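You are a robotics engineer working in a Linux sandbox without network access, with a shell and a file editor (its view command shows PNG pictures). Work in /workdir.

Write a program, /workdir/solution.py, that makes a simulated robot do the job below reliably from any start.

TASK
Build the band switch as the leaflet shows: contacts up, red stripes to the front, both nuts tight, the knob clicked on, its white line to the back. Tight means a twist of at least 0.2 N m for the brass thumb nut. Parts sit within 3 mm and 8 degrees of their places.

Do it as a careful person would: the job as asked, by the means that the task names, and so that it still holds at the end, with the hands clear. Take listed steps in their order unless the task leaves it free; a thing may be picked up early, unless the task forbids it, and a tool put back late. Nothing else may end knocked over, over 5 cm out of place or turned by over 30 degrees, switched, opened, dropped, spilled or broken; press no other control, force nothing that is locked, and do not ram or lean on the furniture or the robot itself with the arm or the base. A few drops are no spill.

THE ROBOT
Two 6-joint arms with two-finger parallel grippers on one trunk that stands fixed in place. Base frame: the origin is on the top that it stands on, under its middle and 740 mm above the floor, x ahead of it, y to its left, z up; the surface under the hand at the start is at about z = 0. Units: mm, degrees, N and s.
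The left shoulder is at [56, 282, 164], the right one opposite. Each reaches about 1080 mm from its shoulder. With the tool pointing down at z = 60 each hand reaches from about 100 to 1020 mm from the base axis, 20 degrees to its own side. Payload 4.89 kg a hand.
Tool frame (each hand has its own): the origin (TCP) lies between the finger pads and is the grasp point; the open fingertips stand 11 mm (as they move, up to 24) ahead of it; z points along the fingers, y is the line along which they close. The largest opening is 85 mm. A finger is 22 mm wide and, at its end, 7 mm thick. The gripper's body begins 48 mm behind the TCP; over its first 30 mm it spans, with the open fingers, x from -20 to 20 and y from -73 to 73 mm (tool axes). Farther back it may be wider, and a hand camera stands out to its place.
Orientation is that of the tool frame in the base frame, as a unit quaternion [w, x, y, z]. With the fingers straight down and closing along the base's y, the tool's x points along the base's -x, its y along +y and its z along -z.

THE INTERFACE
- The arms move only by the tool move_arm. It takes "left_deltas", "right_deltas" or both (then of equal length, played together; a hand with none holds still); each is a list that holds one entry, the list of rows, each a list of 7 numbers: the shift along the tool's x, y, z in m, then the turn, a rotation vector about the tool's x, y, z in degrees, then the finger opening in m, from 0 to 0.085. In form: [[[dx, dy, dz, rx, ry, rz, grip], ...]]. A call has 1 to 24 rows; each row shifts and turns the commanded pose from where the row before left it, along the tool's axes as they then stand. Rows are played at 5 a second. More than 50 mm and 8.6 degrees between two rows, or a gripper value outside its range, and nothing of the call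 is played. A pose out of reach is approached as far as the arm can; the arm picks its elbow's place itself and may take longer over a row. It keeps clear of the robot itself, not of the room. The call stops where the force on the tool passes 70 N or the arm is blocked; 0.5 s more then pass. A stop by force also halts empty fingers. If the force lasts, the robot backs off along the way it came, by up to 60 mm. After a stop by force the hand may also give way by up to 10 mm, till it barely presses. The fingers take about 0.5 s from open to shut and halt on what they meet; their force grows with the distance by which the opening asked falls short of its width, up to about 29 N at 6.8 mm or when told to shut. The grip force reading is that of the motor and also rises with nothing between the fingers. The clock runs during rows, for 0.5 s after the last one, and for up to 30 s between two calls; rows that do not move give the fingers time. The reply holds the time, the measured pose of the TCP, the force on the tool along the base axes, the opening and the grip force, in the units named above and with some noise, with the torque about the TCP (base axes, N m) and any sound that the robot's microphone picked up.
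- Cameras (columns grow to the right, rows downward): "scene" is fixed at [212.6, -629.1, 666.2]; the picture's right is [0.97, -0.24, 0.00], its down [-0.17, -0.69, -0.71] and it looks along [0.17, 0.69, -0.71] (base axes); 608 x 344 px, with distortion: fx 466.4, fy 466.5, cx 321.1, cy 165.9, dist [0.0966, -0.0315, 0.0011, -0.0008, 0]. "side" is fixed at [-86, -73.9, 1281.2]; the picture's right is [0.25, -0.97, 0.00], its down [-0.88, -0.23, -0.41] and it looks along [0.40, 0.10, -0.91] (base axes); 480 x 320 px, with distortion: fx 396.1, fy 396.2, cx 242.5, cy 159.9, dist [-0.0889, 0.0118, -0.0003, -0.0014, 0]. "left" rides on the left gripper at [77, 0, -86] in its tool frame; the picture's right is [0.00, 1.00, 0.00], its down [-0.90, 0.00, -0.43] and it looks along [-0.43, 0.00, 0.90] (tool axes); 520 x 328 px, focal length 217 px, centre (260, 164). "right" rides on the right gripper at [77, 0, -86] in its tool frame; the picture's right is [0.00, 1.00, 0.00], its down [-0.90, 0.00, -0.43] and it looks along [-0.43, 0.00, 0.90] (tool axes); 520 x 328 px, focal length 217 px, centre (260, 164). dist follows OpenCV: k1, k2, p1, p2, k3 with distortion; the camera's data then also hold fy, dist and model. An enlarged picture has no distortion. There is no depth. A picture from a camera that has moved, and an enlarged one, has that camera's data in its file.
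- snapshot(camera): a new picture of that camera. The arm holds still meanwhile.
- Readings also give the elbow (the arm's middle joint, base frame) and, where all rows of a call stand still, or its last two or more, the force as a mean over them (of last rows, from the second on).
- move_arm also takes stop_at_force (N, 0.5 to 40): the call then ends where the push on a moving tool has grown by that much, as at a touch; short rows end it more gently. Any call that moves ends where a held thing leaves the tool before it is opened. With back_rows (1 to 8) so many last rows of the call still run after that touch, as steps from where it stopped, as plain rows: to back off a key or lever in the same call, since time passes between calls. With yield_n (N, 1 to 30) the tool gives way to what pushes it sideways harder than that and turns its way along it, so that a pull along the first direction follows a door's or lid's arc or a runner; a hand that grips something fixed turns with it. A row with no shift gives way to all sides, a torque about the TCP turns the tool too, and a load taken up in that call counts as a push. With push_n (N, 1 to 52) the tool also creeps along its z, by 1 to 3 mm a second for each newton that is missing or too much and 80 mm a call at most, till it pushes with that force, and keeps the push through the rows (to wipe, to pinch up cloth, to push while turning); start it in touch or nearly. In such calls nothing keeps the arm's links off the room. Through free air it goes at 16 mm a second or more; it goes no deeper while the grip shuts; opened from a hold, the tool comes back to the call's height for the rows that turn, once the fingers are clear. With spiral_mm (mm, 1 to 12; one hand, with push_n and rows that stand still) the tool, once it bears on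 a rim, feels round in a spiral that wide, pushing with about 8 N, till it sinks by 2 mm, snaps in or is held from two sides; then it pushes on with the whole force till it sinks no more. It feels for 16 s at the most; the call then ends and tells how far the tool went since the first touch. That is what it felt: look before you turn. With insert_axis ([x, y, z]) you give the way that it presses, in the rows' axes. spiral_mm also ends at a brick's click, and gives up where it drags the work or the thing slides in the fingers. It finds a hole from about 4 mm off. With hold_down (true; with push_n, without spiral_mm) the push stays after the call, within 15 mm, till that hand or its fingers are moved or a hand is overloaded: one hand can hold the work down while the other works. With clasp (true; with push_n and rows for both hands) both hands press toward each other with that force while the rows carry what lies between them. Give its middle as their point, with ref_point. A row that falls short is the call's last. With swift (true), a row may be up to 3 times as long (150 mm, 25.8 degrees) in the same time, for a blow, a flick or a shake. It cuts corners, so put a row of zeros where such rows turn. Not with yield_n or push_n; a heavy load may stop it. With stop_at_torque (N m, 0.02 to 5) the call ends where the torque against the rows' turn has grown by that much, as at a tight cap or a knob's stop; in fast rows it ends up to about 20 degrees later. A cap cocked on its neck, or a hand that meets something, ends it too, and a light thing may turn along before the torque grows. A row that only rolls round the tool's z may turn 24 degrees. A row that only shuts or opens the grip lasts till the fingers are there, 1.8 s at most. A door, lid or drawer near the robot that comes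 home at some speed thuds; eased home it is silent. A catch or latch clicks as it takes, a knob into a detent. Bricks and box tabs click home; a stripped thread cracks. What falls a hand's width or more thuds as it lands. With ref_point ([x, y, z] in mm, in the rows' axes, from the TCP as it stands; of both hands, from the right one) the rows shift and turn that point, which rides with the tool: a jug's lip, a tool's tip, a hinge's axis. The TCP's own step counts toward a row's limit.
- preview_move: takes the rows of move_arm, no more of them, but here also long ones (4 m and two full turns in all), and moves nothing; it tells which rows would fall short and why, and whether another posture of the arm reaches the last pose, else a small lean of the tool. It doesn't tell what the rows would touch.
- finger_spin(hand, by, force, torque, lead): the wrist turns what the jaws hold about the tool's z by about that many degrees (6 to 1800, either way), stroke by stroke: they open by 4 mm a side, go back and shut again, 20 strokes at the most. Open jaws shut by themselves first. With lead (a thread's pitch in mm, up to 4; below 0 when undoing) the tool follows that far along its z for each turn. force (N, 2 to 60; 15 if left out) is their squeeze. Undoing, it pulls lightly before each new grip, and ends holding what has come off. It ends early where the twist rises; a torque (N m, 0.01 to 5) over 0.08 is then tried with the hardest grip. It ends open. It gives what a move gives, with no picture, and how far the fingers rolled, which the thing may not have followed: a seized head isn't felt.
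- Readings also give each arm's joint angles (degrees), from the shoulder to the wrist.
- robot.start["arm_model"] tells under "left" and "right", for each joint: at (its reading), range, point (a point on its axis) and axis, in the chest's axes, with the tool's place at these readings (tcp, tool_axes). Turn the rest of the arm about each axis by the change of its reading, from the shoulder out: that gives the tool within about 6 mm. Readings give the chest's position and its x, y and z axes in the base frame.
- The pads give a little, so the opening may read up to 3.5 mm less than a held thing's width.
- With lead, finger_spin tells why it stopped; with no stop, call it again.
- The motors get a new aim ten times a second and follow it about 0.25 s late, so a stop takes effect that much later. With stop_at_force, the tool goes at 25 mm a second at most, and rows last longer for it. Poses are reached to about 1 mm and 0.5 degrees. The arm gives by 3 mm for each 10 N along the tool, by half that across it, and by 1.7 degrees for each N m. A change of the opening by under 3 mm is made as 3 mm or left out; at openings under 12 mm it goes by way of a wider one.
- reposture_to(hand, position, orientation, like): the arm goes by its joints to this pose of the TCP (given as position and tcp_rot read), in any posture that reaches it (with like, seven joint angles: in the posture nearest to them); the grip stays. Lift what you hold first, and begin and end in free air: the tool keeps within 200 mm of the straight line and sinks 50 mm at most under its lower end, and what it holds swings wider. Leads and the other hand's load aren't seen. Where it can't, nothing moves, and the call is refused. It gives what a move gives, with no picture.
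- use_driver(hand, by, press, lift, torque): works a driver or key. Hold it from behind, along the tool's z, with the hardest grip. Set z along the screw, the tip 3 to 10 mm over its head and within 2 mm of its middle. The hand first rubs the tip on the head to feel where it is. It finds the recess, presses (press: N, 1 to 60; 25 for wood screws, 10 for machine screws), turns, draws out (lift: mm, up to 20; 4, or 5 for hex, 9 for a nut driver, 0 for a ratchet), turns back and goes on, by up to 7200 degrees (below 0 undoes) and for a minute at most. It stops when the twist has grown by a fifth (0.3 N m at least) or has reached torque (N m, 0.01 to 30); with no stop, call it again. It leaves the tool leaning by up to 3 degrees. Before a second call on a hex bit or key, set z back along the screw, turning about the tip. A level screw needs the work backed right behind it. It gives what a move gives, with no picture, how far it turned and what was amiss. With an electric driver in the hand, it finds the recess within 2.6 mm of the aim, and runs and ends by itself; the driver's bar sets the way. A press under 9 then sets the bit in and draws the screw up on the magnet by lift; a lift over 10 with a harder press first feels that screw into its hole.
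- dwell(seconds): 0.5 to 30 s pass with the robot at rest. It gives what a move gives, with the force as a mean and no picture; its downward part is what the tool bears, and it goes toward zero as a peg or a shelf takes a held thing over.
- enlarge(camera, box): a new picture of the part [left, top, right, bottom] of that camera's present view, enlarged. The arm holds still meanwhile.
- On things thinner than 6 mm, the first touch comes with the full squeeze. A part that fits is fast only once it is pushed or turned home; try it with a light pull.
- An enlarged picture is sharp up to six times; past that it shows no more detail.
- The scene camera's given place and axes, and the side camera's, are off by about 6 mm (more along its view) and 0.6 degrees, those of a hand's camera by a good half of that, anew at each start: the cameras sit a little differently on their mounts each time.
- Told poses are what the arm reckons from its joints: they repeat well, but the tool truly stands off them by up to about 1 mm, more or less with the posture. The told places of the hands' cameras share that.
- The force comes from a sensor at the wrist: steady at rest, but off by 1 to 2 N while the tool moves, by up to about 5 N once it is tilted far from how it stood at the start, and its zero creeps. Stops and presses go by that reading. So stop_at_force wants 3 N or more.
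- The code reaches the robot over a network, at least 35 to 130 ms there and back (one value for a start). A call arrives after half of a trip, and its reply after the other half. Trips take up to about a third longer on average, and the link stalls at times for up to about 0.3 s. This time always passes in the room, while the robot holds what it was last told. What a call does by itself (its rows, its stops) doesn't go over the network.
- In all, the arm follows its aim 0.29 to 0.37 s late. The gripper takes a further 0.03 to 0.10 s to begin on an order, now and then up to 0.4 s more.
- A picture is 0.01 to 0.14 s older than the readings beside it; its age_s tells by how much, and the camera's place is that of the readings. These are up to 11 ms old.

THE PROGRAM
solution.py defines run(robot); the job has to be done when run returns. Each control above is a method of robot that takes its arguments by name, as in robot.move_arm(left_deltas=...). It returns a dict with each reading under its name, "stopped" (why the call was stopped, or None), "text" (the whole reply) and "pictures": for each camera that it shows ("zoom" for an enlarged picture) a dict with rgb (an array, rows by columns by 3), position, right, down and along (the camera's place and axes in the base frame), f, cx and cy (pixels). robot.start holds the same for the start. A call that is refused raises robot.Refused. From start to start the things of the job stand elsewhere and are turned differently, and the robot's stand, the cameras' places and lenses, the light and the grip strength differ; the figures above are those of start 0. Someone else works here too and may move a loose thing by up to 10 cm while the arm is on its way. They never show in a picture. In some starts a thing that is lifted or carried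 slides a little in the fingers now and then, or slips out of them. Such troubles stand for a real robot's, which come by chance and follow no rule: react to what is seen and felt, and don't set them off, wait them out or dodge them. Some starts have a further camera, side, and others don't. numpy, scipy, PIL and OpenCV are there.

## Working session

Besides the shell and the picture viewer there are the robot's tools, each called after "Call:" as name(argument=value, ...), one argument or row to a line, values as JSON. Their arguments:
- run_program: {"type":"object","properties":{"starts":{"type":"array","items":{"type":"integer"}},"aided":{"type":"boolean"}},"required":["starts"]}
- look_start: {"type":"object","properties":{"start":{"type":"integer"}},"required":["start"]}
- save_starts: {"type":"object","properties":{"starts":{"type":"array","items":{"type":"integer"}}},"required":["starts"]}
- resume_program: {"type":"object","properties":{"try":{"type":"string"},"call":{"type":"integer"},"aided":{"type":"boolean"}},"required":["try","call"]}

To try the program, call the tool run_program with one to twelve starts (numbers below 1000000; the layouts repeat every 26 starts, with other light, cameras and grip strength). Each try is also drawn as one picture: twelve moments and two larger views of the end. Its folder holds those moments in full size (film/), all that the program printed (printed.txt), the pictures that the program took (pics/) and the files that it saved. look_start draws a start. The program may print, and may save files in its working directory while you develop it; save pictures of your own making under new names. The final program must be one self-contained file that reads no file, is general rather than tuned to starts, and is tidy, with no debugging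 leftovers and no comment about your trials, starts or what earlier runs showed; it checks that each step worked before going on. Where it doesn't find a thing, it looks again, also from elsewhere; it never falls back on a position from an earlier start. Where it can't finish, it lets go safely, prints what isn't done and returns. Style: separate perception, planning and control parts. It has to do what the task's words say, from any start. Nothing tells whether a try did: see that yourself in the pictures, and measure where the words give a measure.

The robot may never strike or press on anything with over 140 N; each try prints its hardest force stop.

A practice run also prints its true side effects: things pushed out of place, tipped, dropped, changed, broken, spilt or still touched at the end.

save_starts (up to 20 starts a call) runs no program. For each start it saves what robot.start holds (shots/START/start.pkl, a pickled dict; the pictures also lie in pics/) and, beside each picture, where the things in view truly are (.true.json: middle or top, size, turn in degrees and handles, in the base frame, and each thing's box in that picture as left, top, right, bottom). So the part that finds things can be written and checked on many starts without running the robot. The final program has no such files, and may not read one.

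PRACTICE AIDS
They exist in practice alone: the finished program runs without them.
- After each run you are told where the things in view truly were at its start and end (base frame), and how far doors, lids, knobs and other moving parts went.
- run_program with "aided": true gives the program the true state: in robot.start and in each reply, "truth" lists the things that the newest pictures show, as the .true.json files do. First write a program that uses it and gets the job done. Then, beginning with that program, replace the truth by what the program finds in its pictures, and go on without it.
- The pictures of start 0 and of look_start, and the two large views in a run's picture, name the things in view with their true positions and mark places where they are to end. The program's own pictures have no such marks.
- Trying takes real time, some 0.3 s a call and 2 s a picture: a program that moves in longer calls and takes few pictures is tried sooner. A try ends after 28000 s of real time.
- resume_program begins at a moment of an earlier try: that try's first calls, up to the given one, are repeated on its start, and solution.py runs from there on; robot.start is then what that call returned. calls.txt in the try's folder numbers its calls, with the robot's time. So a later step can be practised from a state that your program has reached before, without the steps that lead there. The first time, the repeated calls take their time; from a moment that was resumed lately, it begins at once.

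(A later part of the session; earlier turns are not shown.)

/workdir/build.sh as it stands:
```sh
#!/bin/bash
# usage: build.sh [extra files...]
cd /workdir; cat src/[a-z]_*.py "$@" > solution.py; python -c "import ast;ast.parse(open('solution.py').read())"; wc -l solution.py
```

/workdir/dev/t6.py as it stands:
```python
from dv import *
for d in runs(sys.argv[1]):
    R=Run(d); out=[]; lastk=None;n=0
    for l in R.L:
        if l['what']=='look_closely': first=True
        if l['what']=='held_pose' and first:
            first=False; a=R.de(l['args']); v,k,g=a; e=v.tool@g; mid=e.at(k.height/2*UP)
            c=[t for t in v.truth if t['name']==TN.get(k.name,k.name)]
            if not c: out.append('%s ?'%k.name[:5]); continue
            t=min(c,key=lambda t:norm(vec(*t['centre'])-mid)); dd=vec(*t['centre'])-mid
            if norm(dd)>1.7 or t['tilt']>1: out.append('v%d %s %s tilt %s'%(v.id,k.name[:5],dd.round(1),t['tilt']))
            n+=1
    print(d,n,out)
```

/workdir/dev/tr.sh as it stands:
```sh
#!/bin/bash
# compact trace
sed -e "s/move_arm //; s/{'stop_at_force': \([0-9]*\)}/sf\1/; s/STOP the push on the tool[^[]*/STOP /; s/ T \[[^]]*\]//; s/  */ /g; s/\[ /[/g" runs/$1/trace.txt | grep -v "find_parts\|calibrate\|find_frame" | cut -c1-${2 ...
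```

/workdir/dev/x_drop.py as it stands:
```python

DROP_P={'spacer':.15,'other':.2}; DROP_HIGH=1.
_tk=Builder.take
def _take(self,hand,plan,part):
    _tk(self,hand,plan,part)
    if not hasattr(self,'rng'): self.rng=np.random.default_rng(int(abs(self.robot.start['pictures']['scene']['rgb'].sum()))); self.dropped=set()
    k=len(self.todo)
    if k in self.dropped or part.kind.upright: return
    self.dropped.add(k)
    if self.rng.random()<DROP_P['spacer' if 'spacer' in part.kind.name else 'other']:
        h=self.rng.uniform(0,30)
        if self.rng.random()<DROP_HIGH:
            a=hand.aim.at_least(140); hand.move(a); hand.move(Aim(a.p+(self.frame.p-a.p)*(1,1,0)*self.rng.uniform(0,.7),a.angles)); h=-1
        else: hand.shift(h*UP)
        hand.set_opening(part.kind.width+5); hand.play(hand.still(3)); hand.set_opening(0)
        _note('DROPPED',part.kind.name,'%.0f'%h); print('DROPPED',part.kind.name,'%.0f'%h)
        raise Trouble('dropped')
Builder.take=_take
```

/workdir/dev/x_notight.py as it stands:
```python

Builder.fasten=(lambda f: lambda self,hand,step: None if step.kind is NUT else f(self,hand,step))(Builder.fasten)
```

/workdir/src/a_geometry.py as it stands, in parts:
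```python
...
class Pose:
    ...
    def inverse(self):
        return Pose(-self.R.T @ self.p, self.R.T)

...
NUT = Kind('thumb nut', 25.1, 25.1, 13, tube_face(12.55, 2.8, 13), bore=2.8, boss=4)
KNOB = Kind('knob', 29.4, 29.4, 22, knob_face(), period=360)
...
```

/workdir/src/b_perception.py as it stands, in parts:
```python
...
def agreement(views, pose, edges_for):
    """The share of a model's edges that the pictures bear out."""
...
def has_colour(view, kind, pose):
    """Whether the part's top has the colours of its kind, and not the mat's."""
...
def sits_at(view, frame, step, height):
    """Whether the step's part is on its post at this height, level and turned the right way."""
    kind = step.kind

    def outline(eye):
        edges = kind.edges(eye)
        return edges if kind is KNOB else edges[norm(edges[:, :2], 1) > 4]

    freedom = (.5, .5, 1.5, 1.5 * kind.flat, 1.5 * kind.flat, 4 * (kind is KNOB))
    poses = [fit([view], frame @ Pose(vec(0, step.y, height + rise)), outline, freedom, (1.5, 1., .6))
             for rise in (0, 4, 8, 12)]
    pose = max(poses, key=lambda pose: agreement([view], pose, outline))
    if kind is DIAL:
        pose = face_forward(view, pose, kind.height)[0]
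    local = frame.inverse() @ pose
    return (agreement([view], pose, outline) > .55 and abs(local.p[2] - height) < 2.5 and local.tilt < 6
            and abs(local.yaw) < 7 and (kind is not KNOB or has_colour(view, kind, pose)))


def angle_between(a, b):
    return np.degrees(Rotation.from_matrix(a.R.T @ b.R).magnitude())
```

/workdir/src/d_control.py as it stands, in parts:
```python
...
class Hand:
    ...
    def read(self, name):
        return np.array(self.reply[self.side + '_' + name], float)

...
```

```bash
cd /workdir; python - <<'E'
p='src/b_perception.py'; s=open(p).read()
old=s[s.index("    local = frame.inverse() @ pose\n"):s.index("def angle_between")]
new='''    local, blur = frame.inverse() @ pose, 3 if kind.flat or kind is NUT else 6.5
    return (agreement([view], pose, outline) > .45 and abs(local.p[2] - height) < blur and local.tilt < 6
            and abs(local.yaw) < 7 and (kind is not KNOB or has_colour(view, kind, pose)))


'''
s=s.replace(old,new)
open(p,'w').write(s)
E
dev/tr.sh 029_start203 200 | grep -B8 -A14 "left the tool" | head -60; PYTHONPATH=$PYTHONPATH:dev python dev/t6.py '029*' 2>&1 | tail -30
```

```text
[233 367] right sf6 p [299.8, 98.3, 85.1] F [0.7, 0.1, 2.7] gap 13.7 43.8 
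[233 367] lower True
[237 370] sits v45 long white spacer on the left rod 58 True
[237 370] DO dial plate
[239 375] choose (<left take -111 place -90 cost 0.4 lean 35>, <dial plate [447.85 224.12 18. ] yaw -21.4 tilt 0.0 q0.91>)
[241 380] track v46 [-0.11 -0.06 0. ] 0.03
[243 383] close v47 <dial plate [447.68 223.36 18. ] yaw -21.4 tilt 0.0 q0.97> [-0.17 -0.76 0. ]
[247 388] left sf6 p [445.2, 217.3, 32.5] F [1.1, 0.2, 1.1] gap 72.5 0.0 
[250 393] left {} p [429.0, 197.5, 130.4] F [1.1, 0.0, 0.9] gap 0.0 31.2 STOP stopped in row 4 (left hand): the held thing left the tool; the commanded pose is now the measured one 
[264 401] choose (<left take -112 place -90 cost 0.4 lean 35>, <dial plate [448.87 223.31 18. ] yaw -22.0 tilt 0.0 q0.92>)
[266 409] track v50 [-0.08 -0.3 0. ] -0.39
[268 412] close v51 <dial plate [448.6 222.72 18. ] yaw -22.0 tilt 0.0 q1.00> [-0.27 -0.59 0. ]
[272 417] left sf6 p [446.1, 217.6, 32.4] F [1.3, 0.3, 0.5] gap 72.0 0.1 
[276 423] held v52 dial plate shift [0.27 -0.06 -3.29] turn [0.45 0.17 0.21] q 0.89
[280 427] held v53 dial plate shift [-0.02 -0.03 -0.12] turn [0. -0.11 -0.01] q 0.92
[284 434] left sf6 p [299.6, 43.5, 96.1] F [1.3, 0.2, 0.9] gap 56.0 43.4 
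[284 434] lower True
[288 437] sits v54 dial plate 78 True
[288 437] DO thumb nut on the right rod
[290 443] preview right hand would fall short: row 5, 6 (row 5: the arm would meet the robot's body; short by 72.0 mm and 0.0 degrees; another posture of the arm reache
[291 443] preview right hand would fall short: row 5, 6 (row 5: the arm would meet the robot's body; short by 126.0 mm and 0.0 degrees; another posture of the arm reach
[292 443] preview right hand would fall short: row 5, 6, 7 (row 5: joint 6 at its end (1 is at the shoulder); short by 11.0 mm and 5.0 degrees; another posture of the a
[293 443] choose (<right take -30 place -90 cost 1.6 lean 35>, <thumb nut [300.26 -103.37 0. ] yaw 0.0 tilt 0.0 q0.80>)
runs/029_start200 12 ['v40 long  [ 0.4 -1.   0.2] tilt 2', 'v56 thumb [-0.6 -0.8  0.4] tilt 2']
runs/029_start201 12 ['v35 brown [ 0.2 -2.   2.3] tilt 1', 'v60 thumb [ 0.1 -1.3 -0.1] tilt 3']
runs/029_start202 12 ['v55 thumb [-0.2  0.1  0. ] tilt 2']
runs/029_start203 12 ['v52 dial  [ 0.6  0.1 -3.4] tilt 1', 'v57 thumb [-0.1 -0.9 -1.1] tilt 3']
runs/029_start204 12 []
runs/029_start205 12 ['v51 thumb [-0.2 -0.1  0.4] tilt 2']
runs/029_start206 12 []
runs/029_start207 12 []
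runs/029_start208 12 []
runs/029_start209 12 []
runs/029_start210 12 ['v19 short [-0.1 -0.8  2.1] tilt 1', 'v27 long  [-0.7  1.9 -1.2] tilt 1', 'v47 dial  [-0.4 -2.7 -2.2] tilt 2']
runs/029_start211 12 ['v27 long  [-0.4 -2.2  0.5] tilt 1', 'v55 thumb [ 0.3 -1.1 -0.6] tilt 2']
```

```bash
cd /workdir; ./build.sh dev/dbg.py dev/x_notight.py dev/x_drop.py; grep -n "^DROP_P" solution.py
```

```text
1300 solution.py
1284:DROP_P={'spacer':.15,'other':.2}; DROP_HIGH=1.
```

Call:
run_program(
  starts=[212,213,214,215,216,217],
  aided=true,
)

```text
start 212: the program ran to its end; ended at 1007 s after 1012 calls; force stops 0; side effects: none; picture: runs/030_start212/film.png
truly, at the start (base frame, mm): white wafer middle [283.0, 285.0, 21.0], turned -97.0 degrees; brown wafer middle [196.0, 295.0, 21.0], turned -97.0 degrees; blue dial plate middle [371.0, 275.0, 20.0], turned -97.0 degrees; long white spacer middle [429.0, -149.0, 18.0], turned -81.0 degrees; short brass spacer middle [438.0, -198.0, 15.0], turned -81.0 degrees; long white spacer middle [446.0, -248.0, 18.0], turned -81.0 degrees; long white spacer middle [375.0, -158.0, 18.0], turned -81.0 degrees; short brass spacer middle [383.0, -207.0, 15.0], turned -81.0 degrees; long white spacer middle [391.0, -257.0, 18.0], turned -81.0 degrees; brass thumb nut middle [218.0, -65.0, 7.0], turned -113.0 degrees; brass thumb nut middle [421.0, -87.0, 7.0], turned -123.0 degrees; pointer knob middle [279.0, -187.0, 11.0], turned -81.0 degrees; leaflet middle [623.0, 8.0, 133.0], turned -90.0 degrees; wafer rest middle [283.0, 285.0, 9.0], turned -97.0 degrees; peg board middle [410.0, -203.0, 9.0], turned -81.0 degrees; switch frame middle [300.0, 50.0, 55.0], turned -90.0 degrees
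truly, at the end (base frame, mm): white wafer middle [301.0, 50.0, 30.0], turned -90.0 degrees; brown wafer middle [300.0, 50.0, 55.0], turned -90.0 degrees; blue dial plate middle [318.0, 143.0, 31.0], turned -90.0 degrees; long white spacer middle [300.0, 10.0, 68.0], turned -79.0 degrees; short brass spacer middle [300.0, 11.0, 21.0], turned -80.0 degrees; long white spacer middle [301.0, 90.0, 68.0], turned -60.0 degrees; long white spacer middle [300.0, 11.0, 43.0], turned -81.0 degrees; brass thumb nut middle [218.0, -65.0, 7.0], turned -113.0 degrees; brass thumb nut middle [421.0, -87.0, 7.0], turned -123.0 degrees; pointer knob middle [279.0, -187.0, 11.0], turned -81.0 degrees; peg board middle [410.0, -203.0, 9.0], turned -81.0 degrees
DROPPED short brass spacer -1
Looking again: dropped.
DROPPED dial plate -1
Looking again: dropped.
Looking again: no dial plate was found.
Looking again: no dial plate was found.
Looking again: no dial plate was found.
Looking again: no dial plate was found.
Looking again: no dial plate was found.
Looking again: no dial plate was found.
Looking again: no dial plate was found.
Stopped: the dial plate could not be set in. Not done: dial plate, thumb nut on the right rod, thumb nut on the left rod, knob.

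start 213: the program ran to its end; ended at 883 s after 764 calls; force stops 0; side effects: none; picture: runs/030_start213/film.png
truly, at the start (base frame, mm): white wafer middle [295.0, 273.0, 21.0], turned -80.0 degrees; brown wafer middle [209.0, 257.0, 21.0], turned -80.0 degrees; blue dial plate middle [382.0, 289.0, 20.0], turned -80.0 degrees; long white spacer middle [482.0, -161.0, 18.0], turned -115.0 degrees; short brass spacer middle [460.0, -207.0, 15.0], turned -115.0 degrees; long white spacer middle [439.0, -252.0, 18.0], turned -115.0 degrees; long white spacer middle [432.0, -138.0, 18.0], turned -115.0 degrees; short brass spacer middle [411.0, -183.0, 15.0], turned -115.0 degrees; long white spacer middle [389.0, -228.0, 18.0], turned -115.0 degrees; brass thumb nut middle [214.0, -109.0, 7.0], turned -90.0 degrees; brass thumb nut middle [281.0, -82.0, 7.0], turned -99.0 degrees; pointer knob middle [301.0, -160.0, 11.0], turned -94.0 degrees; leaflet middle [629.0, 41.0, 133.0], turned -89.0 degrees; peg board middle [435.0, -195.0, 9.0], turned -115.0 degrees; switch frame middle [300.0, 50.0, 55.0], turned -90.0 degrees; wafer rest middle [295.0, 273.0, 9.0], turned -80.0 degrees
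truly, at the end (base frame, mm): white wafer middle [323.0, 131.0, 11.0], turned -26.0 degrees; brown wafer middle [209.0, 257.0, 21.0], turned -80.0 degrees; blue dial plate middle [382.0, 289.0, 20.0], turned -80.0 degrees; long white spacer middle [482.0, -161.0, 18.0], turned -115.0 degrees; short brass spacer middle [300.0, 10.0, 21.0], turned -115.0 degrees; long white spacer middle [439.0, -252.0, 18.0], turned -115.0 degrees; long white spacer middle [432.0, -138.0, 18.0], turned -115.0 degrees; short brass spacer middle [300.0, 89.0, 21.0], turned -116.0 degrees; long white spacer middle [389.0, -228.0, 18.0], turned -115.0 degrees; brass thumb nut middle [214.0, -109.0, 7.0], turned -90.0 degrees; brass thumb nut middle [281.0, -82.0, 7.0], turned -99.0 degrees; pointer knob middle [301.0, -160.0, 11.0], turned -94.0 degrees; peg board middle [435.0, -195.0, 9.0], turned -115.0 degrees
DROPPED white wafer -1
Looking again: dropped.
Looking again: no white wafer was found.
Looking again: no white wafer was found.
Looking again: no white wafer was found.
Looking again: no white wafer was found.
Looking again: the white wafer is out of reach.
Looking again: no white wafer was found.
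Looking again: no white wafer was found.
Stopped: the white wafer could not be set in. Not done: white wafer, long white spacer on the right rod, long white spacer on the left rod, brown wafer, long white spacer on the right rod, long white spacer on the left rod, dial plate, thumb nut on the right rod, thumb nut on the left rod, knob.

start 214: the program ran to its end; ended at 463 s after 346 calls; force stops 0; side effects: none; picture: runs/030_start214/film.png
truly, at the start (base frame, mm): white wafer middle [309.0, 304.0, 21.0], turned -123.0 degrees; brown wafer middle [235.0, 351.0, 21.0], turned -123.0 degrees; blue dial plate middle [383.0, 256.0, 20.0], turned -123.0 degrees; long white spacer middle [457.0, -106.0, 18.0], turned -101.0 degrees; short brass spacer middle [447.0, -155.0, 15.0], turned -101.0 degrees; long white spacer middle [437.0, -204.0, 18.0], turned -101.0 degrees; long white spacer middle [403.0, -95.0, 18.0], turned -101.0 degrees; short brass spacer middle [393.0, -144.0, 15.0], turned -101.0 degrees; long white spacer middle [384.0, -193.0, 18.0], turned -101.0 degrees; brass thumb nut middle [318.0, -85.0, 7.0], turned -96.0 degrees; brass thumb nut middle [233.0, -71.0, 7.0], turned -73.0 degrees; pointer knob middle [248.0, -171.0, 11.0], turned -54.0 degrees; leaflet middle [628.0, 50.0, 133.0], turned -90.0 degrees; switch part carton middle [670.0, 520.0, 35.0], turned -85.0 degrees; peg board middle [420.0, -149.0, 9.0], turned -101.0 degrees; wafer rest middle [309.0, 304.0, 9.0], turned -123.0 degrees
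truly, at the end (base frame, mm): white wafer middle [301.0, 50.0, 31.0], turned -90.0 degrees; brown wafer middle [274.0, 168.0, 3.0], turned -123.0 degrees; blue dial plate middle [383.0, 256.0, 20.0], turned -123.0 degrees; long white spacer middle [300.0, 11.0, 43.0], turned -103.0 degrees; short brass spacer middle [301.0, 90.0, 21.0], turned 22.0 degrees; long white spacer middle [301.0, 90.0, 43.0], turned -101.0 degrees; long white spacer middle [402.0, -95.0, 18.0], turned -101.0 degrees; short brass spacer middle [300.0, 11.0, 21.0], turned -103.0 degrees; long white spacer middle [383.0, -193.0, 18.0], turned -101.0 degrees; brass thumb nut middle [318.0, -85.0, 7.0], turned -96.0 degrees; brass thumb nut middle [233.0, -71.0, 7.0], turned -73.0 degrees; pointer knob middle [248.0, -171.0, 11.0], turned -54.0 degrees; peg board middle [420.0, -149.0, 9.0], turned -101.0 degrees
DROPPED short brass spacer -1
Looking again: dropped.
DROPPED brown wafer -1
Looking again: dropped.
Looking again: the brown wafer is out of reach.
Looking again: the brown wafer is out of reach.
Looking again: the brown wafer is out of reach.
Looking again: the brown wafer is out of reach.
Looking again: the brown wafer is out of reach.
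Looking again: the brown wafer is out of reach.
Looking again: the brown wafer is out of reach.
Stopped: the brown wafer could not be set in. Not done: brown wafer, long white spacer on the right rod, long white spacer on the left rod, dial plate, thumb nut on the right rod, thumb nut on the left rod, knob.

start 215: the program ran to its end; ended at 558 s after 360 calls; force stops 0; side effects: none; picture: runs/030_start215/film.png
truly, at the start (base frame, mm): white wafer middle [251.0, 261.0, 21.0], turned -104.0 degrees; brown wafer middle [166.0, 283.0, 21.0], turned -104.0 degrees; blue dial plate middle [337.0, 239.0, 20.0], turned -104.0 degrees; long white spacer middle [423.0, -114.0, 18.0], turned -91.0 degrees; short brass spacer middle [422.0, -164.0, 15.0], turned -91.0 degrees; long white spacer middle [421.0, -214.0, 18.0], turned -91.0 degrees; long white spacer middle [368.0, -113.0, 18.0], turned -91.0 degrees; short brass spacer middle [367.0, -163.0, 15.0], turned -91.0 degrees; long white spacer middle [367.0, -213.0, 18.0], turned -91.0 degrees; brass thumb nut middle [203.0, -24.0, 7.0], turned -118.0 degrees; brass thumb nut middle [265.0, -106.0, 7.0], turned -120.0 degrees; pointer knob middle [284.0, -169.0, 11.0], turned -98.0 degrees; leaflet middle [624.0, 52.0, 133.0], turned -90.0 degrees; peg board middle [395.0, -163.0, 9.0], turned -91.0 degrees; wafer rest middle [251.0, 261.0, 9.0], turned -104.0 degrees; switch frame middle [300.0, 50.0, 55.0], turned -90.0 degrees
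truly, at the end (base frame, mm): white wafer middle [300.0, 50.0, 30.0], turned -90.0 degrees; brown wafer middle [301.0, 50.0, 55.0], turned -90.0 degrees; blue dial plate middle [301.0, 50.0, 79.0], turned -90.0 degrees; long white spacer middle [300.0, 10.0, 68.0], turned -91.0 degrees; short brass spacer middle [300.0, 89.0, 21.0], turned 60.0 degrees; long white spacer middle [300.0, 10.0, 43.0], turned -91.0 degrees; long white spacer middle [300.0, 90.0, 68.0], turned -74.0 degrees; short brass spacer middle [300.0, 10.0, 21.0], turned -90.0 degrees; long white spacer middle [300.0, 90.0, 43.0], turned -93.0 degrees; brass thumb nut middle [300.0, 10.0, 92.0], turned -115.0 degrees; brass thumb nut middle [300.0, 90.0, 92.0], turned -160.0 degrees; pointer knob middle [300.0, 50.0, 98.0], turned -90.0 degrees; peg board middle [395.0, -163.0, 9.0], turned -91.0 degrees
DROPPED short brass spacer -1
Looking again: dropped.
The band switch is built.

start 216: the program ran to its end; ended at 764 s after 530 calls; force stops 0; side effects: none; picture: runs/030_start216/film.png
truly, at the start (base frame, mm): white wafer middle [322.0, 261.0, 21.0], turned -79.0 degrees; brown wafer middle [235.0, 244.0, 21.0], turned -79.0 degrees; blue dial plate middle [408.0, 278.0, 20.0], turned -79.0 degrees; long white spacer middle [435.0, -61.0, 18.0], turned -88.0 degrees; short brass spacer middle [437.0, -111.0, 15.0], turned -88.0 degrees; long white spacer middle [439.0, -161.0, 18.0], turned -88.0 degrees; long white spacer middle [380.0, -63.0, 18.0], turned -88.0 degrees; short brass spacer middle [382.0, -113.0, 15.0], turned -88.0 degrees; long white spacer middle [384.0, -163.0, 18.0], turned -88.0 degrees; brass thumb nut middle [184.0, 2.0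, 7.0], turned -101.0 degrees; brass thumb nut middle [316.0, -163.0, 7.0], turned -85.0 degrees; pointer knob middle [251.0, -241.0, 11.0], turned -80.0 degrees; leaflet middle [625.0, 67.0, 133.0], turned -90.0 degrees; wafer rest middle [322.0, 261.0, 9.0], turned -79.0 degrees; switch frame middle [300.0, 50.0, 55.0], turned -90.0 degrees; peg board middle [410.0, -112.0, 9.0], turned -88.0 degrees
truly, at the end (base frame, mm): white wafer middle [301.0, 50.0, 30.0], turned -90.0 degrees; brown wafer middle [301.0, 50.0, 55.0], turned -90.0 degrees; blue dial plate middle [300.0, 50.0, 79.0], turned -90.0 degrees; long white spacer middle [301.0, 90.0, 43.0], turned -89.0 degrees; short brass spacer middle [300.0, 11.0, 21.0], turned -88.0 degrees; long white spacer middle [301.0, 11.0, 43.0], turned -88.0 degrees; long white spacer middle [301.0, 90.0, 68.0], turned -71.0 degrees; short brass spacer middle [301.0, 90.0, 21.0], turned -113.0 degrees; long white spacer middle [300.0, 11.0, 68.0], turned -88.0 degrees; brass thumb nut middle [300.0, 10.0, 92.0], turned -122.0 degrees; brass thumb nut middle [301.0, 90.0, 92.0], turned -84.0 degrees; pointer knob middle [300.0, 50.0, 98.0], turned -91.0 degrees; peg board middle [410.0, -112.0, 9.0], turned -88.0 degrees
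DROPPED short brass spacer -1
Looking again: dropped.
DROPPED brown wafer -1
Looking again: dropped.
Looking again: something is in the way of the fingers at the brown wafer.
Looking again: the left hand did not arrive (stopped in row 5 (left hand): the held thing left the tool; the commanded pose is now the measured one).
DROPPED thumb nut -1
Looking again: dropped.
Looking again: the thumb nut is not in the fingers.
Looking again: the right hand did not arrive (stopped in row 1 (right hand): the held thing left the tool; the commanded pose is now the measured one).
The band switch is built.

start 217: the program ran to its end; ended at 623 s after 392 calls; force stops 0; side effects: none; picture: runs/030_start217/film.png
truly, at the start (base frame, mm): white wafer middle [294.0, 283.0, 21.0], turned -69.0 degrees; brown wafer middle [212.0, 251.0, 21.0], turned -69.0 degrees; blue dial plate middle [377.0, 314.0, 20.0], turned -69.0 degrees; long white spacer middle [436.0, -91.0, 18.0], turned -93.0 degrees; short brass spacer middle [433.0, -141.0, 15.0], turned -93.0 degrees; long white spacer middle [430.0, -191.0, 18.0], turned -93.0 degrees; long white spacer middle [381.0, -88.0, 18.0], turned -93.0 degrees; short brass spacer middle [378.0, -138.0, 15.0], turned -93.0 degrees; long white spacer middle [375.0, -188.0, 18.0], turned -93.0 degrees; brass thumb nut middle [250.0, -126.0, 7.0], turned -70.0 degrees; brass thumb nut middle [257.0, -61.0, 7.0], turned -92.0 degrees; pointer knob middle [186.0, -115.0, 11.0], turned -73.0 degrees; leaflet middle [627.0, 2.0, 133.0], turned -92.0 degrees; peg board middle [406.0, -140.0, 9.0], turned -93.0 degrees; switch part carton middle [670.0, 520.0, 35.0], turned -85.0 degrees; wafer rest middle [294.0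, 283.0, 9.0], turned -69.0 degrees
truly, at the end (base frame, mm): white wafer middle [301.0, 50.0, 30.0], turned -89.0 degrees; brown wafer middle [300.0, 51.0, 55.0], turned -90.0 degrees; blue dial plate middle [300.0, 51.0, 79.0], turned -90.0 degrees; long white spacer middle [300.0, 90.0, 43.0], turned -94.0 degrees; short brass spacer middle [301.0, 11.0, 21.0], turned -93.0 degrees; long white spacer middle [301.0, 11.0, 43.0], turned -93.0 degrees; long white spacer middle [300.0, 91.0, 68.0], turned -77.0 degrees; long white spacer middle [300.0, 11.0, 68.0], turned -93.0 degrees; brass thumb nut middle [300.0, 10.0, 92.0], turned -84.0 degrees; brass thumb nut middle [300.0, 90.0, 92.0], turned 177.0 degrees; pointer knob middle [300.0, 50.0, 98.0], turned -90.0 degrees; peg board middle [406.0, -140.0, 9.0], turned -94.0 degrees
DROPPED short brass spacer -1
Looking again: dropped.
DROPPED short brass spacer -1
Looking again: dropped.
The band switch is built.
```

```bash
cd /workdir; dev/tr.sh 030_start216 190 | awk '/DROPPED (brown|thumb)/{f=1} / sits /{f=0} f' | grep -v preview
```

```text
[247 385] DROPPED brown wafer -1
[261 392] choose (<left take -79 place -90 cost 0.3 lean 35>, <brown wafer [240.03 226.5 18. ] yaw 10.9 tilt 0.0 q0.92>)
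[263 404] track v44 [-0.26 0.39 0. ] -0.07
[265 406] close v45 <brown wafer [240.21 225.85 18. ] yaw 10.8 tilt 0.0 q0.89> [0.18 -0.65 0. ]
[269 412] left sf6 p [240.6, 220.0, 37.0] F [-1.1, 0.8, -0.5] gap 72.5 0.0 STOP stopped in row 5 (left hand): the force on the tool changed by as much as was asked; the commanded pose now li
[269 412] TROUBLE in take something is in the way of the fingers at the brown wafer
[288 429] choose (<right take 101 place 90 cost 4.5 lean 35>, <brown wafer [240.18 226.59 18. ] yaw 10.9 tilt 0.0 q0.91>)
[290 434] track v48 [0.08 -0.26 0. ] 0.09
[292 437] close v49 <brown wafer [241.07 226.32 18. ] yaw 10.7 tilt 0.0 q0.91> [0.89 -0.26 0. ]
[296 442] right sf6 p [240.8, 231.8, 33.7] F [-0.3, -0.8, -2.6] gap 72.0 0.1 
[300 448] held v50 brown wafer shift [0.38 -1.35 -3.28] turn [0.02 0.34 0.95] q 0.89
[304 452] held v51 brown wafer shift [-0.01 0.01 0.04] turn [0.02 0.53 -0.04] q 0.90
[308 460] right sf6 p [300.9, 57.6, 77.4] F [-1.1, -0.8, -3.9] gap 55.9 25.8 
[309 462] right sf6 p [301.0, 57.7, 71.3] F [-1.0, -1.2, 0.5] gap 55.9 25.0 
[309 462] lower True
[425 632] DROPPED thumb nut -1
[439 640] choose (<right take -90 place -90 cost 0.7 lean 35>, <thumb nut [200.81 12.07 0. ] yaw 0.0 tilt 0.0 q0.90>)
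[441 646] track v73 [0.01 0.33 0. ] 0.04
[443 649] close v74 <thumb nut [199.56 11.01 0. ] yaw 0.0 tilt 0.0 q0.74> [-1.25 -1.06 0. ]
[447 654] right sf6 p [199.4, 2.7, 27.9] F [-0.2, -1.6, 1.6] gap 41.3 0.0 
[451 659] held v75 thumb nut shift [-0.36 0.04 -0. ] turn [-0. 0. 0.] q 0.90
[453 663] right sf6 p [299.7, 2.0, 113.6] F [-0.1, -0.8, 3.2] gap 24.7 25.7 STOP stopped in row 5 (right hand): the force on the tool changed by as much as was asked; the commanded pose now 
[453 663] lower True
```

```bash
cd /workdir; dev/tr.sh 030_start216 190 | awk '/DO thumb nut on the left/{f=1} /DO knob/{f=0} f' | grep -v preview; dev/tr.sh 030_start216 190 | grep -B3 -A3 "left the tool" | head -20
```

```text
[457 666] DO thumb nut on the left rod
[458 666] choose (<right take 90 place 90 cost 0.4 lean 35>, <thumb nut [315.38 -162.24 0. ] yaw 0.0 tilt 0.0 q0.78>)
[461 673] track v77 [0.27 -0.33 0. ] -0.16
[463 676] close v78 <thumb nut [316.01 -162.33 0. ] yaw 0.0 tilt 0.0 q0.91> [0.62 -0.09 0. ]
[467 682] right sf6 p [315.7, -153.4, 28.1] F [-0.9, -1.0, -3.4] gap 40.8 0.1 
[469 685] right {} p [316.0, -153.5, 42.1] F [-1.1, -0.6, -3.5] gap 0.0 16.7 STOP stopped in row 4 (right hand): the held thing left the tool; the commanded pose is now the measured one 
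[469 685] TROUBLE in take the thumb nut is not in the fingers
[470 686] right {} p [316.0, -153.5, 77.0] F [-1.2, -0.9, -3.0] gap 0.0 16.4 STOP stopped in row 1 (right hand): the held thing left the tool; the commanded pose is now the measured one 
[470 686] TROUBLE in let_go the right hand did not arrive (stopped in row 1 (right hand): the held thing left the tool; the commanded pose is now the measured one)
[484 694] choose (<right take 90 place 90 cost 0.5 lean 35>, <thumb nut [316.41 -162.43 0. ] yaw 0.0 tilt 0.0 q0.73>)
[486 701] track v81 [-0.01 -0.18 0. ] -0.31
[488 704] close v82 <thumb nut [316.95 -162.59 0. ] yaw 0.0 tilt 0.0 q0.96> [0.53 -0.15 0. ]
[490 707] right sf6 p [317.2, -153.8, 26.7] F [-1.0, -0.2, -2.7] gap 41.3 0.0 
[494 713] held v83 thumb nut shift [0.33 -0.18 -0. ] turn [0. -0. -0.] q 0.88
[498 718] right sf6 p [300.7, 99.1, 112.5] F [-1.6, -0.8, 0.5] gap 25.2 25.9 
[498 718] lower True
[502 721] sits v84 thumb nut on the left rod 85.6 True
[367 554] track v61 [-0.05 -0.25 0. ] -0.35
[369 557] close v62 <dial plate [404.2 275.86 18. ] yaw 11.4 tilt 0.0 q0.93> [-3.51 -2.5 0. ]
[372 561] left sf6 p [405.5, 269.6, 33.0] F [-1.0, 1.6, -1.4] gap 72.0 0.1 
[375 566] left {} p [390.7, 239.6, 131.1] F [-0.4, 1.5, -1.0] gap 0.0 21.0 STOP stopped in row 5 (left hand): the held thing left the tool; the commanded pose is now the measured one 
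[389 573] choose (<left take -75 place -90 cost 0.4 lean 35>, <dial plate [403. 278.16 18. ] yaw 15.1 tilt 0.0 q0.90>)
[391 581] track v65 [-0.05 0.01 0. ] 0.14
[393 584] close v66 <dial plate [402.63 278.27 18. ] yaw 15.1 tilt 0.0 q0.82> [-0.37 0.11 0. ]
--
[461 673] track v77 [0.27 -0.33 0. ] -0.16
[463 676] close v78 <thumb nut [316.01 -162.33 0. ] yaw 0.0 tilt 0.0 q0.91> [0.62 -0.09 0. ]
[467 682] right sf6 p [315.7, -153.4, 28.1] F [-0.9, -1.0, -3.4] gap 40.8 0.1 
[469 685] right {} p [316.0, -153.5, 42.1] F [-1.1, -0.6, -3.5] gap 0.0 16.7 STOP stopped in row 4 (right hand): the held thing left the tool; the commanded pose is now the measured one 
[469 685] TROUBLE in take the thumb nut is not in the fingers
[470 686] right {} p [316.0, -153.5, 77.0] F [-1.2, -0.9, -3.0] gap 0.0 16.4 STOP stopped in row 1 (right hand): the held thing left the tool; the commanded pose is now the measured one 
[470 686] TROUBLE in let_go the right hand did not arrive (stopped in row 1 (right hand): the held thing left the tool; the commanded pose is now the measured one)
[484 694] choose (<right take 90 place 90 cost 0.5 lean 35>, <thumb nut [316.41 -162.43 0. ] yaw 0.0 tilt 0.0 q0.73>)
[486 701] track v81 [-0.01 -0.18 0. ] -0.31
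[488 704] close v82 <thumb nut [316.95 -162.59 0. ] yaw 0.0 tilt 0.0 q0.96> [0.53 -0.15 0. ]
```

```bash
cd /workdir; for d in runs/01[89]* runs/02[0789]* runs/030*; do echo "$(grep -o "right.*gap 1[34]\.[0-9] [0-9.]*" $d/trace.txt | head -1 | awk '{print $NF}') $d"; done | sort -n | head -12; ./build.sh dev/dbg.py
```

```text
 runs/018_start103
 runs/029_start207
21.7 runs/027_start136
23.0 runs/027_start134
23.3 runs/020_start124
24.6 runs/020_start107
24.7 runs/018_start107
24.7 runs/027_start135
24.9 runs/030_start215
25.4 runs/030_start216
25.5 runs/028_start139
25.7 runs/019_start113
1280 solution.py
```

Call:
run_program(
  starts=[136,134,111,104,200,203,218,219],
  aided=true,
)

```text
start 136: the program ran to its end; ended at 832 s after 370 calls; force stops 0; side effects: none; picture: runs/031_start136/film.png
truly, at the start (base frame, mm): white wafer middle [309.0, 304.0, 21.0], turned -123.0 degrees; brown wafer middle [235.0, 351.0, 21.0], turned -123.0 degrees; blue dial plate middle [383.0, 256.0, 20.0], turned -123.0 degrees; long white spacer middle [457.0, -106.0, 18.0], turned -101.0 degrees; short brass spacer middle [447.0, -155.0, 15.0], turned -101.0 degrees; long white spacer middle [437.0, -204.0, 18.0], turned -101.0 degrees; long white spacer middle [403.0, -95.0, 18.0], turned -101.0 degrees; short brass spacer middle [393.0, -144.0, 15.0], turned -101.0 degrees; long white spacer middle [384.0, -193.0, 18.0], turned -101.0 degrees; brass thumb nut middle [318.0, -85.0, 7.0], turned -96.0 degrees; brass thumb nut middle [233.0, -71.0, 7.0], turned -73.0 degrees; pointer knob middle [248.0, -171.0, 11.0], turned -54.0 degrees; leaflet middle [628.0, 50.0, 133.0], turned -90.0 degrees; wafer rest middle [309.0, 304.0,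 9.0], turned -123.0 degrees; peg board middle [420.0, -149.0, 9.0], turned -101.0 degrees; switch frame middle [300.0, 50.0, 55.0], turned -90.0 degrees
truly, at the end (base frame, mm): white wafer middle [300.0, 50.0, 30.0], turned -90.0 degrees; brown wafer middle [300.0, 50.0, 55.0], turned -90.0 degrees; blue dial plate middle [300.0, 50.0, 79.0], turned -90.0 degrees; long white spacer middle [300.0, 89.0, 68.0], turned -103.0 degrees; short brass spacer middle [300.0, 10.0, 21.0], turned -102.0 degrees; long white spacer middle [300.0, 10.0, 43.0], turned -105.0 degrees; long white spacer middle [300.0, 10.0, 68.0], turned -101.0 degrees; short brass spacer middle [300.0, 89.0, 21.0], turned -102.0 degrees; brass thumb nut middle [301.0, 10.0, 87.0], turned -131.0 degrees; brass thumb nut middle [300.0, 90.0, 87.0], turned -155.0 degrees; pointer knob middle [300.0, 50.0, 98.0], turned -90.0 degrees; peg board middle [421.0, -150.0, 9.0], turned -101.0 degrees
The band switch is built.

start 134: the program ran to its end; ended at 890 s after 364 calls; force stops 0; side effects: none; picture: runs/031_start134/film.png
truly, at the start (base frame, mm): white wafer middle [283.0, 285.0, 21.0], turned -97.0 degrees; brown wafer middle [196.0, 295.0, 21.0], turned -97.0 degrees; blue dial plate middle [371.0, 275.0, 20.0], turned -97.0 degrees; long white spacer middle [429.0, -149.0, 18.0], turned -81.0 degrees; short brass spacer middle [438.0, -198.0, 15.0], turned -81.0 degrees; long white spacer middle [446.0, -248.0, 18.0], turned -81.0 degrees; long white spacer middle [375.0, -158.0, 18.0], turned -81.0 degrees; short brass spacer middle [383.0, -207.0, 15.0], turned -81.0 degrees; long white spacer middle [391.0, -257.0, 18.0], turned -81.0 degrees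; brass thumb nut middle [218.0, -65.0, 7.0], turned -113.0 degrees; brass thumb nut middle [421.0, -87.0, 7.0], turned -123.0 degrees; pointer knob middle [279.0, -187.0, 11.0], turned -81.0 degrees; leaflet middle [623.0, 8.0, 133.0], turned -90.0 degrees; peg board middle [410.0, -203.0, 9.0], turned -81.0 degrees; switch frame middle [300.0, 50.0, 55.0], turned -90.0 degrees; wafer rest middle [283.0, 285.0, 9.0], turned -97.0 degrees
truly, at the end (base frame, mm): white wafer middle [300.0, 50.0, 30.0], turned -91.0 degrees; brown wafer middle [300.0, 50.0, 55.0], turned -90.0 degrees; blue dial plate middle [300.0, 50.0, 79.0], turned -90.0 degrees; long white spacer middle [300.0, 10.0, 43.0], turned -79.0 degrees; short brass spacer middle [300.0, 10.0, 21.0], turned -80.0 degrees; long white spacer middle [300.0, 90.0, 43.0], turned -80.0 degrees; long white spacer middle [300.0, 10.0, 68.0], turned -82.0 degrees; short brass spacer middle [300.0, 90.0, 21.0], turned -79.0 degrees; long white spacer middle [300.0, 90.0, 68.0], turned -81.0 degrees; brass thumb nut middle [300.0, 90.0, 87.0], turned -177.0 degrees; brass thumb nut middle [300.0, 10.0, 87.0], turned -172.0 degrees; pointer knob middle [300.0, 50.0, 98.0], turned -91.0 degrees; peg board middle [411.0, -203.0, 9.0], turned -81.0 degrees
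The band switch is built.

start 111: the program ran to its end; ended at 888 s after 373 calls; force stops 0; side effects: none; picture: runs/031_start111/film.png
truly, at the start (base frame, mm): white wafer middle [251.0, 261.0, 21.0], turned -104.0 degrees; brown wafer middle [166.0, 283.0, 21.0], turned -104.0 degrees; blue dial plate middle [337.0, 239.0, 20.0], turned -104.0 degrees; long white spacer middle [423.0, -114.0, 18.0], turned -91.0 degrees; short brass spacer middle [422.0, -164.0, 15.0], turned -91.0 degrees; long white spacer middle [421.0, -214.0, 18.0], turned -91.0 degrees; long white spacer middle [368.0, -113.0, 18.0], turned -91.0 degrees; short brass spacer middle [367.0, -163.0, 15.0], turned -91.0 degrees; long white spacer middle [367.0, -213.0, 18.0], turned -91.0 degrees; brass thumb nut middle [203.0, -24.0, 7.0], turned -118.0 degrees; brass thumb nut middle [265.0, -106.0, 7.0], turned -120.0 degrees; pointer knob middle [284.0, -169.0, 11.0], turned -98.0 degrees; leaflet middle [624.0, 52.0, 133.0], turned -90.0 degrees; peg board middle [395.0, -163.0, 9.0], turned -91.0 degrees; switch part carton middle [670.0, 520.0, 35.0], turned -85.0 degrees; switch frame middle [300.0, 50.0, 55.0], turned -90.0 degrees
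truly, at the end (base frame, mm): white wafer middle [300.0, 50.0, 30.0], turned -90.0 degrees; brown wafer middle [301.0, 50.0, 55.0], turned -90.0 degrees; blue dial plate middle [301.0, 50.0, 79.0], turned -90.0 degrees; long white spacer middle [300.0, 10.0, 43.0], turned -91.0 degrees; short brass spacer middle [300.0, 10.0, 21.0], turned -89.0 degrees; long white spacer middle [300.0, 89.0, 43.0], turned -91.0 degrees; long white spacer middle [301.0, 10.0, 68.0], turned -91.0 degrees; long white spacer middle [300.0, 90.0, 68.0], turned -91.0 degrees; brass thumb nut middle [301.0, 10.0, 87.0], turned -167.0 degrees; brass thumb nut middle [300.0, 90.0, 87.0], turned 154.0 degrees; pointer knob middle [300.0, 50.0, 98.0], turned -90.0 degrees; peg board middle [395.0, -163.0, 9.0], turned -91.0 degrees
The band switch is built.

start 104: the program ran to its end; ended at 882 s after 365 calls; force stops 0; side effects: none; picture: runs/031_start104/film.png
truly, at the start (base frame, mm): white wafer middle [337.0, 236.0, 21.0], turned -72.0 degrees; brown wafer middle [253.0, 209.0, 21.0], turned -72.0 degrees; blue dial plate middle [421.0, 262.0, 20.0], turned -72.0 degrees; long white spacer middle [428.0, -124.0, 18.0], turned -74.0 degrees; short brass spacer middle [441.0, -172.0, 15.0], turned -74.0 degrees; long white spacer middle [454.0, -220.0, 18.0], turned -74.0 degrees; long white spacer middle [375.0, -139.0, 18.0], turned -74.0 degrees; short brass spacer middle [388.0, -187.0, 15.0], turned -74.0 degrees; long white spacer middle [401.0, -235.0, 18.0], turned -74.0 degrees; brass thumb nut middle [408.0, -52.0, 7.0], turned -73.0 degrees; brass thumb nut middle [220.0, -93.0, 7.0], turned -88.0 degrees; pointer knob middle [222.0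, -163.0, 11.0], turned -104.0 degrees; peg board middle [414.0, -180.0, 9.0], turned -74.0 degrees; leaflet middle [634.0, 50.0, 133.0], turned -90.0 degrees; wafer rest middle [337.0, 236.0, 9.0], turned -72.0 degrees; switch frame middle [300.0, 50.0, 55.0], turned -90.0 degrees
truly, at the end (base frame, mm): white wafer middle [300.0, 49.0, 30.0], turned -89.0 degrees; brown wafer middle [300.0, 49.0, 55.0], turned -89.0 degrees; blue dial plate middle [301.0, 49.0, 79.0], turned -89.0 degrees; long white spacer middle [300.0, 90.0, 43.0], turned -72.0 degrees; short brass spacer middle [300.0, 10.0, 21.0], turned -69.0 degrees; long white spacer middle [301.0, 10.0, 43.0], turned -69.0 degrees; long white spacer middle [301.0, 10.0, 68.0], turned -71.0 degrees; short brass spacer middle [300.0, 89.0, 21.0], turned -69.0 degrees; long white spacer middle [300.0, 89.0, 68.0], turned -71.0 degrees; brass thumb nut middle [300.0, 10.0, 87.0], turned -122.0 degrees; brass thumb nut middle [300.0, 90.0, 87.0], turned -166.0 degrees; pointer knob middle [300.0, 50.0, 98.0], turned -90.0 degrees; peg board middle [415.0, -180.0, 9.0], turned -75.0 degrees
The band switch is built.

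start 200: the program ran to its end; ended at 874 s after 356 calls; force stops 0; side effects: none; picture: runs/031_start200/film.png
truly, at the start (base frame, mm): white wafer middle [321.0, 265.0, 21.0], turned -84.0 degrees; brown wafer middle [234.0, 256.0, 21.0], turned -84.0 degrees; blue dial plate middle [409.0, 273.0, 20.0], turned -84.0 degrees; long white spacer middle [489.0, -138.0, 18.0], turned -106.0 degrees; short brass spacer middle [475.0, -186.0, 15.0], turned -106.0 degrees; long white spacer middle [461.0, -234.0, 18.0], turned -106.0 degrees; long white spacer middle [437.0, -123.0, 18.0], turned -106.0 degrees; short brass spacer middle [422.0, -171.0, 15.0], turned -106.0 degrees; long white spacer middle [408.0, -219.0, 18.0], turned -106.0 degrees; brass thumb nut middle [274.0, -98.0, 7.0], turned -74.0 degrees; brass thumb nut middle [388.0, -24.0, 7.0], turned -122.0 degrees; pointer knob middle [278.0, -233.0, 11.0], turned -126.0 degrees; leaflet middle [634.0, 50.0, 133.0], turned -90.0 degrees; wafer rest middle [321.0, 265.0, 9.0], turned -84.0 degrees; peg board middle [449.0, -179.0, 9.0], turned -106.0 degrees; switch frame middle [300.0, 50.0, 55.0], turned -90.0 degrees
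truly, at the end (base frame, mm): white wafer middle [300.0, 50.0, 30.0], turned -90.0 degrees; brown wafer middle [300.0, 50.0, 55.0], turned -90.0 degrees; blue dial plate middle [300.0, 50.0, 79.0], turned -90.0 degrees; long white spacer middle [300.0, 89.0, 68.0], turned -136.0 degrees; short brass spacer middle [300.0, 10.0, 21.0], turned -108.0 degrees; long white spacer middle [300.0, 10.0, 43.0], turned -106.0 degrees; long white spacer middle [300.0, 10.0, 68.0], turned -108.0 degrees; short brass spacer middle [299.0, 89.0, 21.0], turned -113.0 degrees; long white spacer middle [299.0, 89.0, 43.0], turned -107.0 degrees; brass thumb nut middle [300.0, 90.0, 87.0], turned -163.0 degrees; brass thumb nut middle [300.0, 10.0, 87.0], turned -171.0 degrees; pointer knob middle [300.0, 50.0, 98.0], turned -90.0 degrees; peg board middle [449.0, -179.0, 9.0], turned -106.0 degrees
The band switch is built.

start 203: the program ran to its end; ended at 875 s after 369 calls; force stops 0; side effects: none; picture: runs/031_start203/film.png
truly, at the start (base frame, mm): white wafer middle [366.0, 256.0, 21.0], turned -112.0 degrees; brown wafer middle [284.0, 289.0, 21.0], turned -112.0 degrees; blue dial plate middle [448.0, 224.0, 20.0], turned -112.0 degrees; long white spacer middle [462.0, -81.0, 18.0], turned -98.0 degrees; short brass spacer middle [455.0, -131.0, 15.0], turned -98.0 degrees; long white spacer middle [448.0, -180.0, 18.0], turned -98.0 degrees; long white spacer middle [408.0, -74.0, 18.0], turned -98.0 degrees; short brass spacer middle [401.0, -123.0, 15.0], turned -98.0 degrees; long white spacer middle [394.0, -173.0, 18.0], turned -98.0 degrees; brass thumb nut middle [251.0, -121.0, 7.0], turned -108.0 degrees; brass thumb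 nut middle [300.0, -103.0, 7.0], turned -82.0 degrees; pointer knob middle [194.0, -223.0, 11.0], turned -56.0 degrees; switch part carton middle [670.0, 520.0, 35.0], turned -85.0 degrees; peg board middle [428.0, -127.0, 9.0], turned -98.0 degrees; leaflet middle [625.0, 52.0, 133.0], turned -89.0 degrees; wafer rest middle [366.0, 256.0, 9.0], turned -112.0 degrees
truly, at the end (base frame, mm): white wafer middle [300.0, 49.0, 30.0], turned -91.0 degrees; brown wafer middle [300.0, 50.0, 55.0], turned -91.0 degrees; blue dial plate middle [300.0, 50.0, 79.0], turned -91.0 degrees; long white spacer middle [301.0, 90.0, 43.0], turned -129.0 degrees; short brass spacer middle [299.0, 10.0, 21.0], turned -100.0 degrees; long white spacer middle [299.0, 10.0, 43.0], turned -100.0 degrees; long white spacer middle [300.0, 90.0, 68.0], turned -100.0 degrees; short brass spacer middle [300.0, 89.0, 21.0], turned -101.0 degrees; long white spacer middle [299.0, 10.0, 68.0], turned -100.0 degrees; brass thumb nut middle [300.0, 90.0, 87.0], turned 166.0 degrees; brass thumb nut middle [300.0, 10.0, 87.0], turned 159.0 degrees; pointer knob middle [300.0, 50.0, 98.0], turned -91.0 degrees; peg board middle [428.0, -127.0, 9.0], turned -98.0 degrees
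The band switch is built.

start 218: the program ran to its end; ended at 879 s after 379 calls; force stops 0; side effects: none; picture: runs/031_start218/film.png
truly, at the start (base frame, mm): white wafer middle [248.0, 211.0, 21.0], turned -68.0 degrees; brown wafer middle [166.0, 178.0, 21.0], turned -68.0 degrees; blue dial plate middle [330.0, 243.0, 20.0], turned -68.0 degrees; long white spacer middle [436.0, -100.0, 18.0], turned -74.0 degrees; short brass spacer middle [450.0, -148.0, 15.0], turned -74.0 degrees; long white spacer middle [464.0, -196.0, 18.0], turned -74.0 degrees; long white spacer middle [383.0, -115.0, 18.0], turned -74.0 degrees; short brass spacer middle [397.0, -163.0, 15.0], turned -74.0 degrees; long white spacer middle [411.0, -211.0, 18.0], turned -74.0 degrees; brass thumb nut middle [249.0, -108.0, 7.0], turned -127.0 degrees; brass thumb nut middle [281.0, -189.0, 7.0], turned -67.0 degrees; pointer knob middle [281.0, -249.0, 11.0], turned -75.0 degrees; leaflet middle [634.0, 0.0, 133.0], turned -90.0 degrees; peg board middle [423.0, -156.0, 9.0], turned -74.0 degrees; switch part carton middle [670.0, 470.0, 35.0], turned -85.0 degrees; wafer rest middle [248.0, 211.0, 9.0], turned -68.0 degrees
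truly, at the end (base frame, mm): white wafer middle [300.0, 0.0, 30.0], turned -89.0 degrees; brown wafer middle [300.0, 1.0, 55.0], turned -89.0 degrees; blue dial plate middle [300.0, 0.0, 79.0], turned -89.0 degrees; long white spacer middle [300.0, 40.0, 43.0], turned -72.0 degrees; short brass spacer middle [300.0, 40.0, 21.0], turned -65.0 degrees; long white spacer middle [301.0, -40.0, 43.0], turned -71.0 degrees; long white spacer middle [301.0, -40.0, 68.0], turned -72.0 degrees; short brass spacer middle [301.0, -40.0, 21.0], turned -69.0 degrees; long white spacer middle [300.0, 40.0, 68.0], turned -67.0 degrees; brass thumb nut middle [300.0, 40.0, 87.0], turned 105.0 degrees; brass thumb nut middle [300.0, -40.0, 87.0], turned -134.0 degrees; pointer knob middle [300.0, 0.0, 98.0], turned -89.0 degrees; peg board middle [423.0, -156.0, 9.0], turned -73.0 degrees
The band switch is built.

start 219: the program ran to its end; ended at 891 s after 363 calls; force stops 0; side effects: none; picture: runs/031_start219/film.png
truly, at the start (base frame, mm): white wafer middle [260.0, 268.0, 21.0], turned -69.0 degrees; brown wafer middle [177.0, 236.0, 21.0], turned -69.0 degrees; blue dial plate middle [342.0, 299.0, 20.0], turned -69.0 degrees; long white spacer middle [479.0, -148.0, 18.0], turned -121.0 degrees; short brass spacer middle [453.0, -191.0, 15.0], turned -121.0 degrees; long white spacer middle [427.0, -233.0, 18.0], turned -121.0 degrees; long white spacer middle [432.0, -119.0, 18.0], turned -121.0 degrees; short brass spacer middle [406.0, -162.0, 15.0], turned -121.0 degrees; long white spacer middle [380.0, -205.0, 18.0], turned -121.0 degrees; brass thumb nut middle [389.0, -16.0, 7.0], turned -55.0 degrees; brass thumb nut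 middle [279.0, -117.0, 7.0], turned -101.0 degrees; pointer knob middle [306.0, -248.0, 11.0], turned -109.0 degrees; leaflet middle [634.0, 50.0, 133.0], turned -90.0 degrees; peg board middle [430.0, -176.0, 9.0], turned -121.0 degrees; wafer rest middle [260.0, 268.0, 9.0], turned -69.0 degrees; switch frame middle [300.0, 50.0, 55.0], turned -90.0 degrees
truly, at the end (base frame, mm): white wafer middle [300.0, 49.0, 30.0], turned -90.0 degrees; brown wafer middle [300.0, 50.0, 55.0], turned -90.0 degrees; blue dial plate middle [300.0, 49.0, 79.0], turned -90.0 degrees; long white spacer middle [301.0, 10.0, 68.0], turned -119.0 degrees; short brass spacer middle [300.0, 10.0, 21.0], turned -111.0 degrees; long white spacer middle [301.0, 9.0, 43.0], turned -121.0 degrees; long white spacer middle [300.0, 89.0, 43.0], turned -119.0 degrees; short brass spacer middle [300.0, 89.0, 21.0], turned -109.0 degrees; long white spacer middle [300.0, 90.0, 68.0], turned -109.0 degrees; brass thumb nut middle [300.0, 10.0, 87.0], turned -105.0 degrees; brass thumb nut middle [300.0, 90.0, 87.0], turned 164.0 degrees; pointer knob middle [300.0, 50.0, 98.0], turned -90.0 degrees; peg board middle [429.0, -176.0, 9.0], turned -121.0 degrees
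The band switch is built.
```

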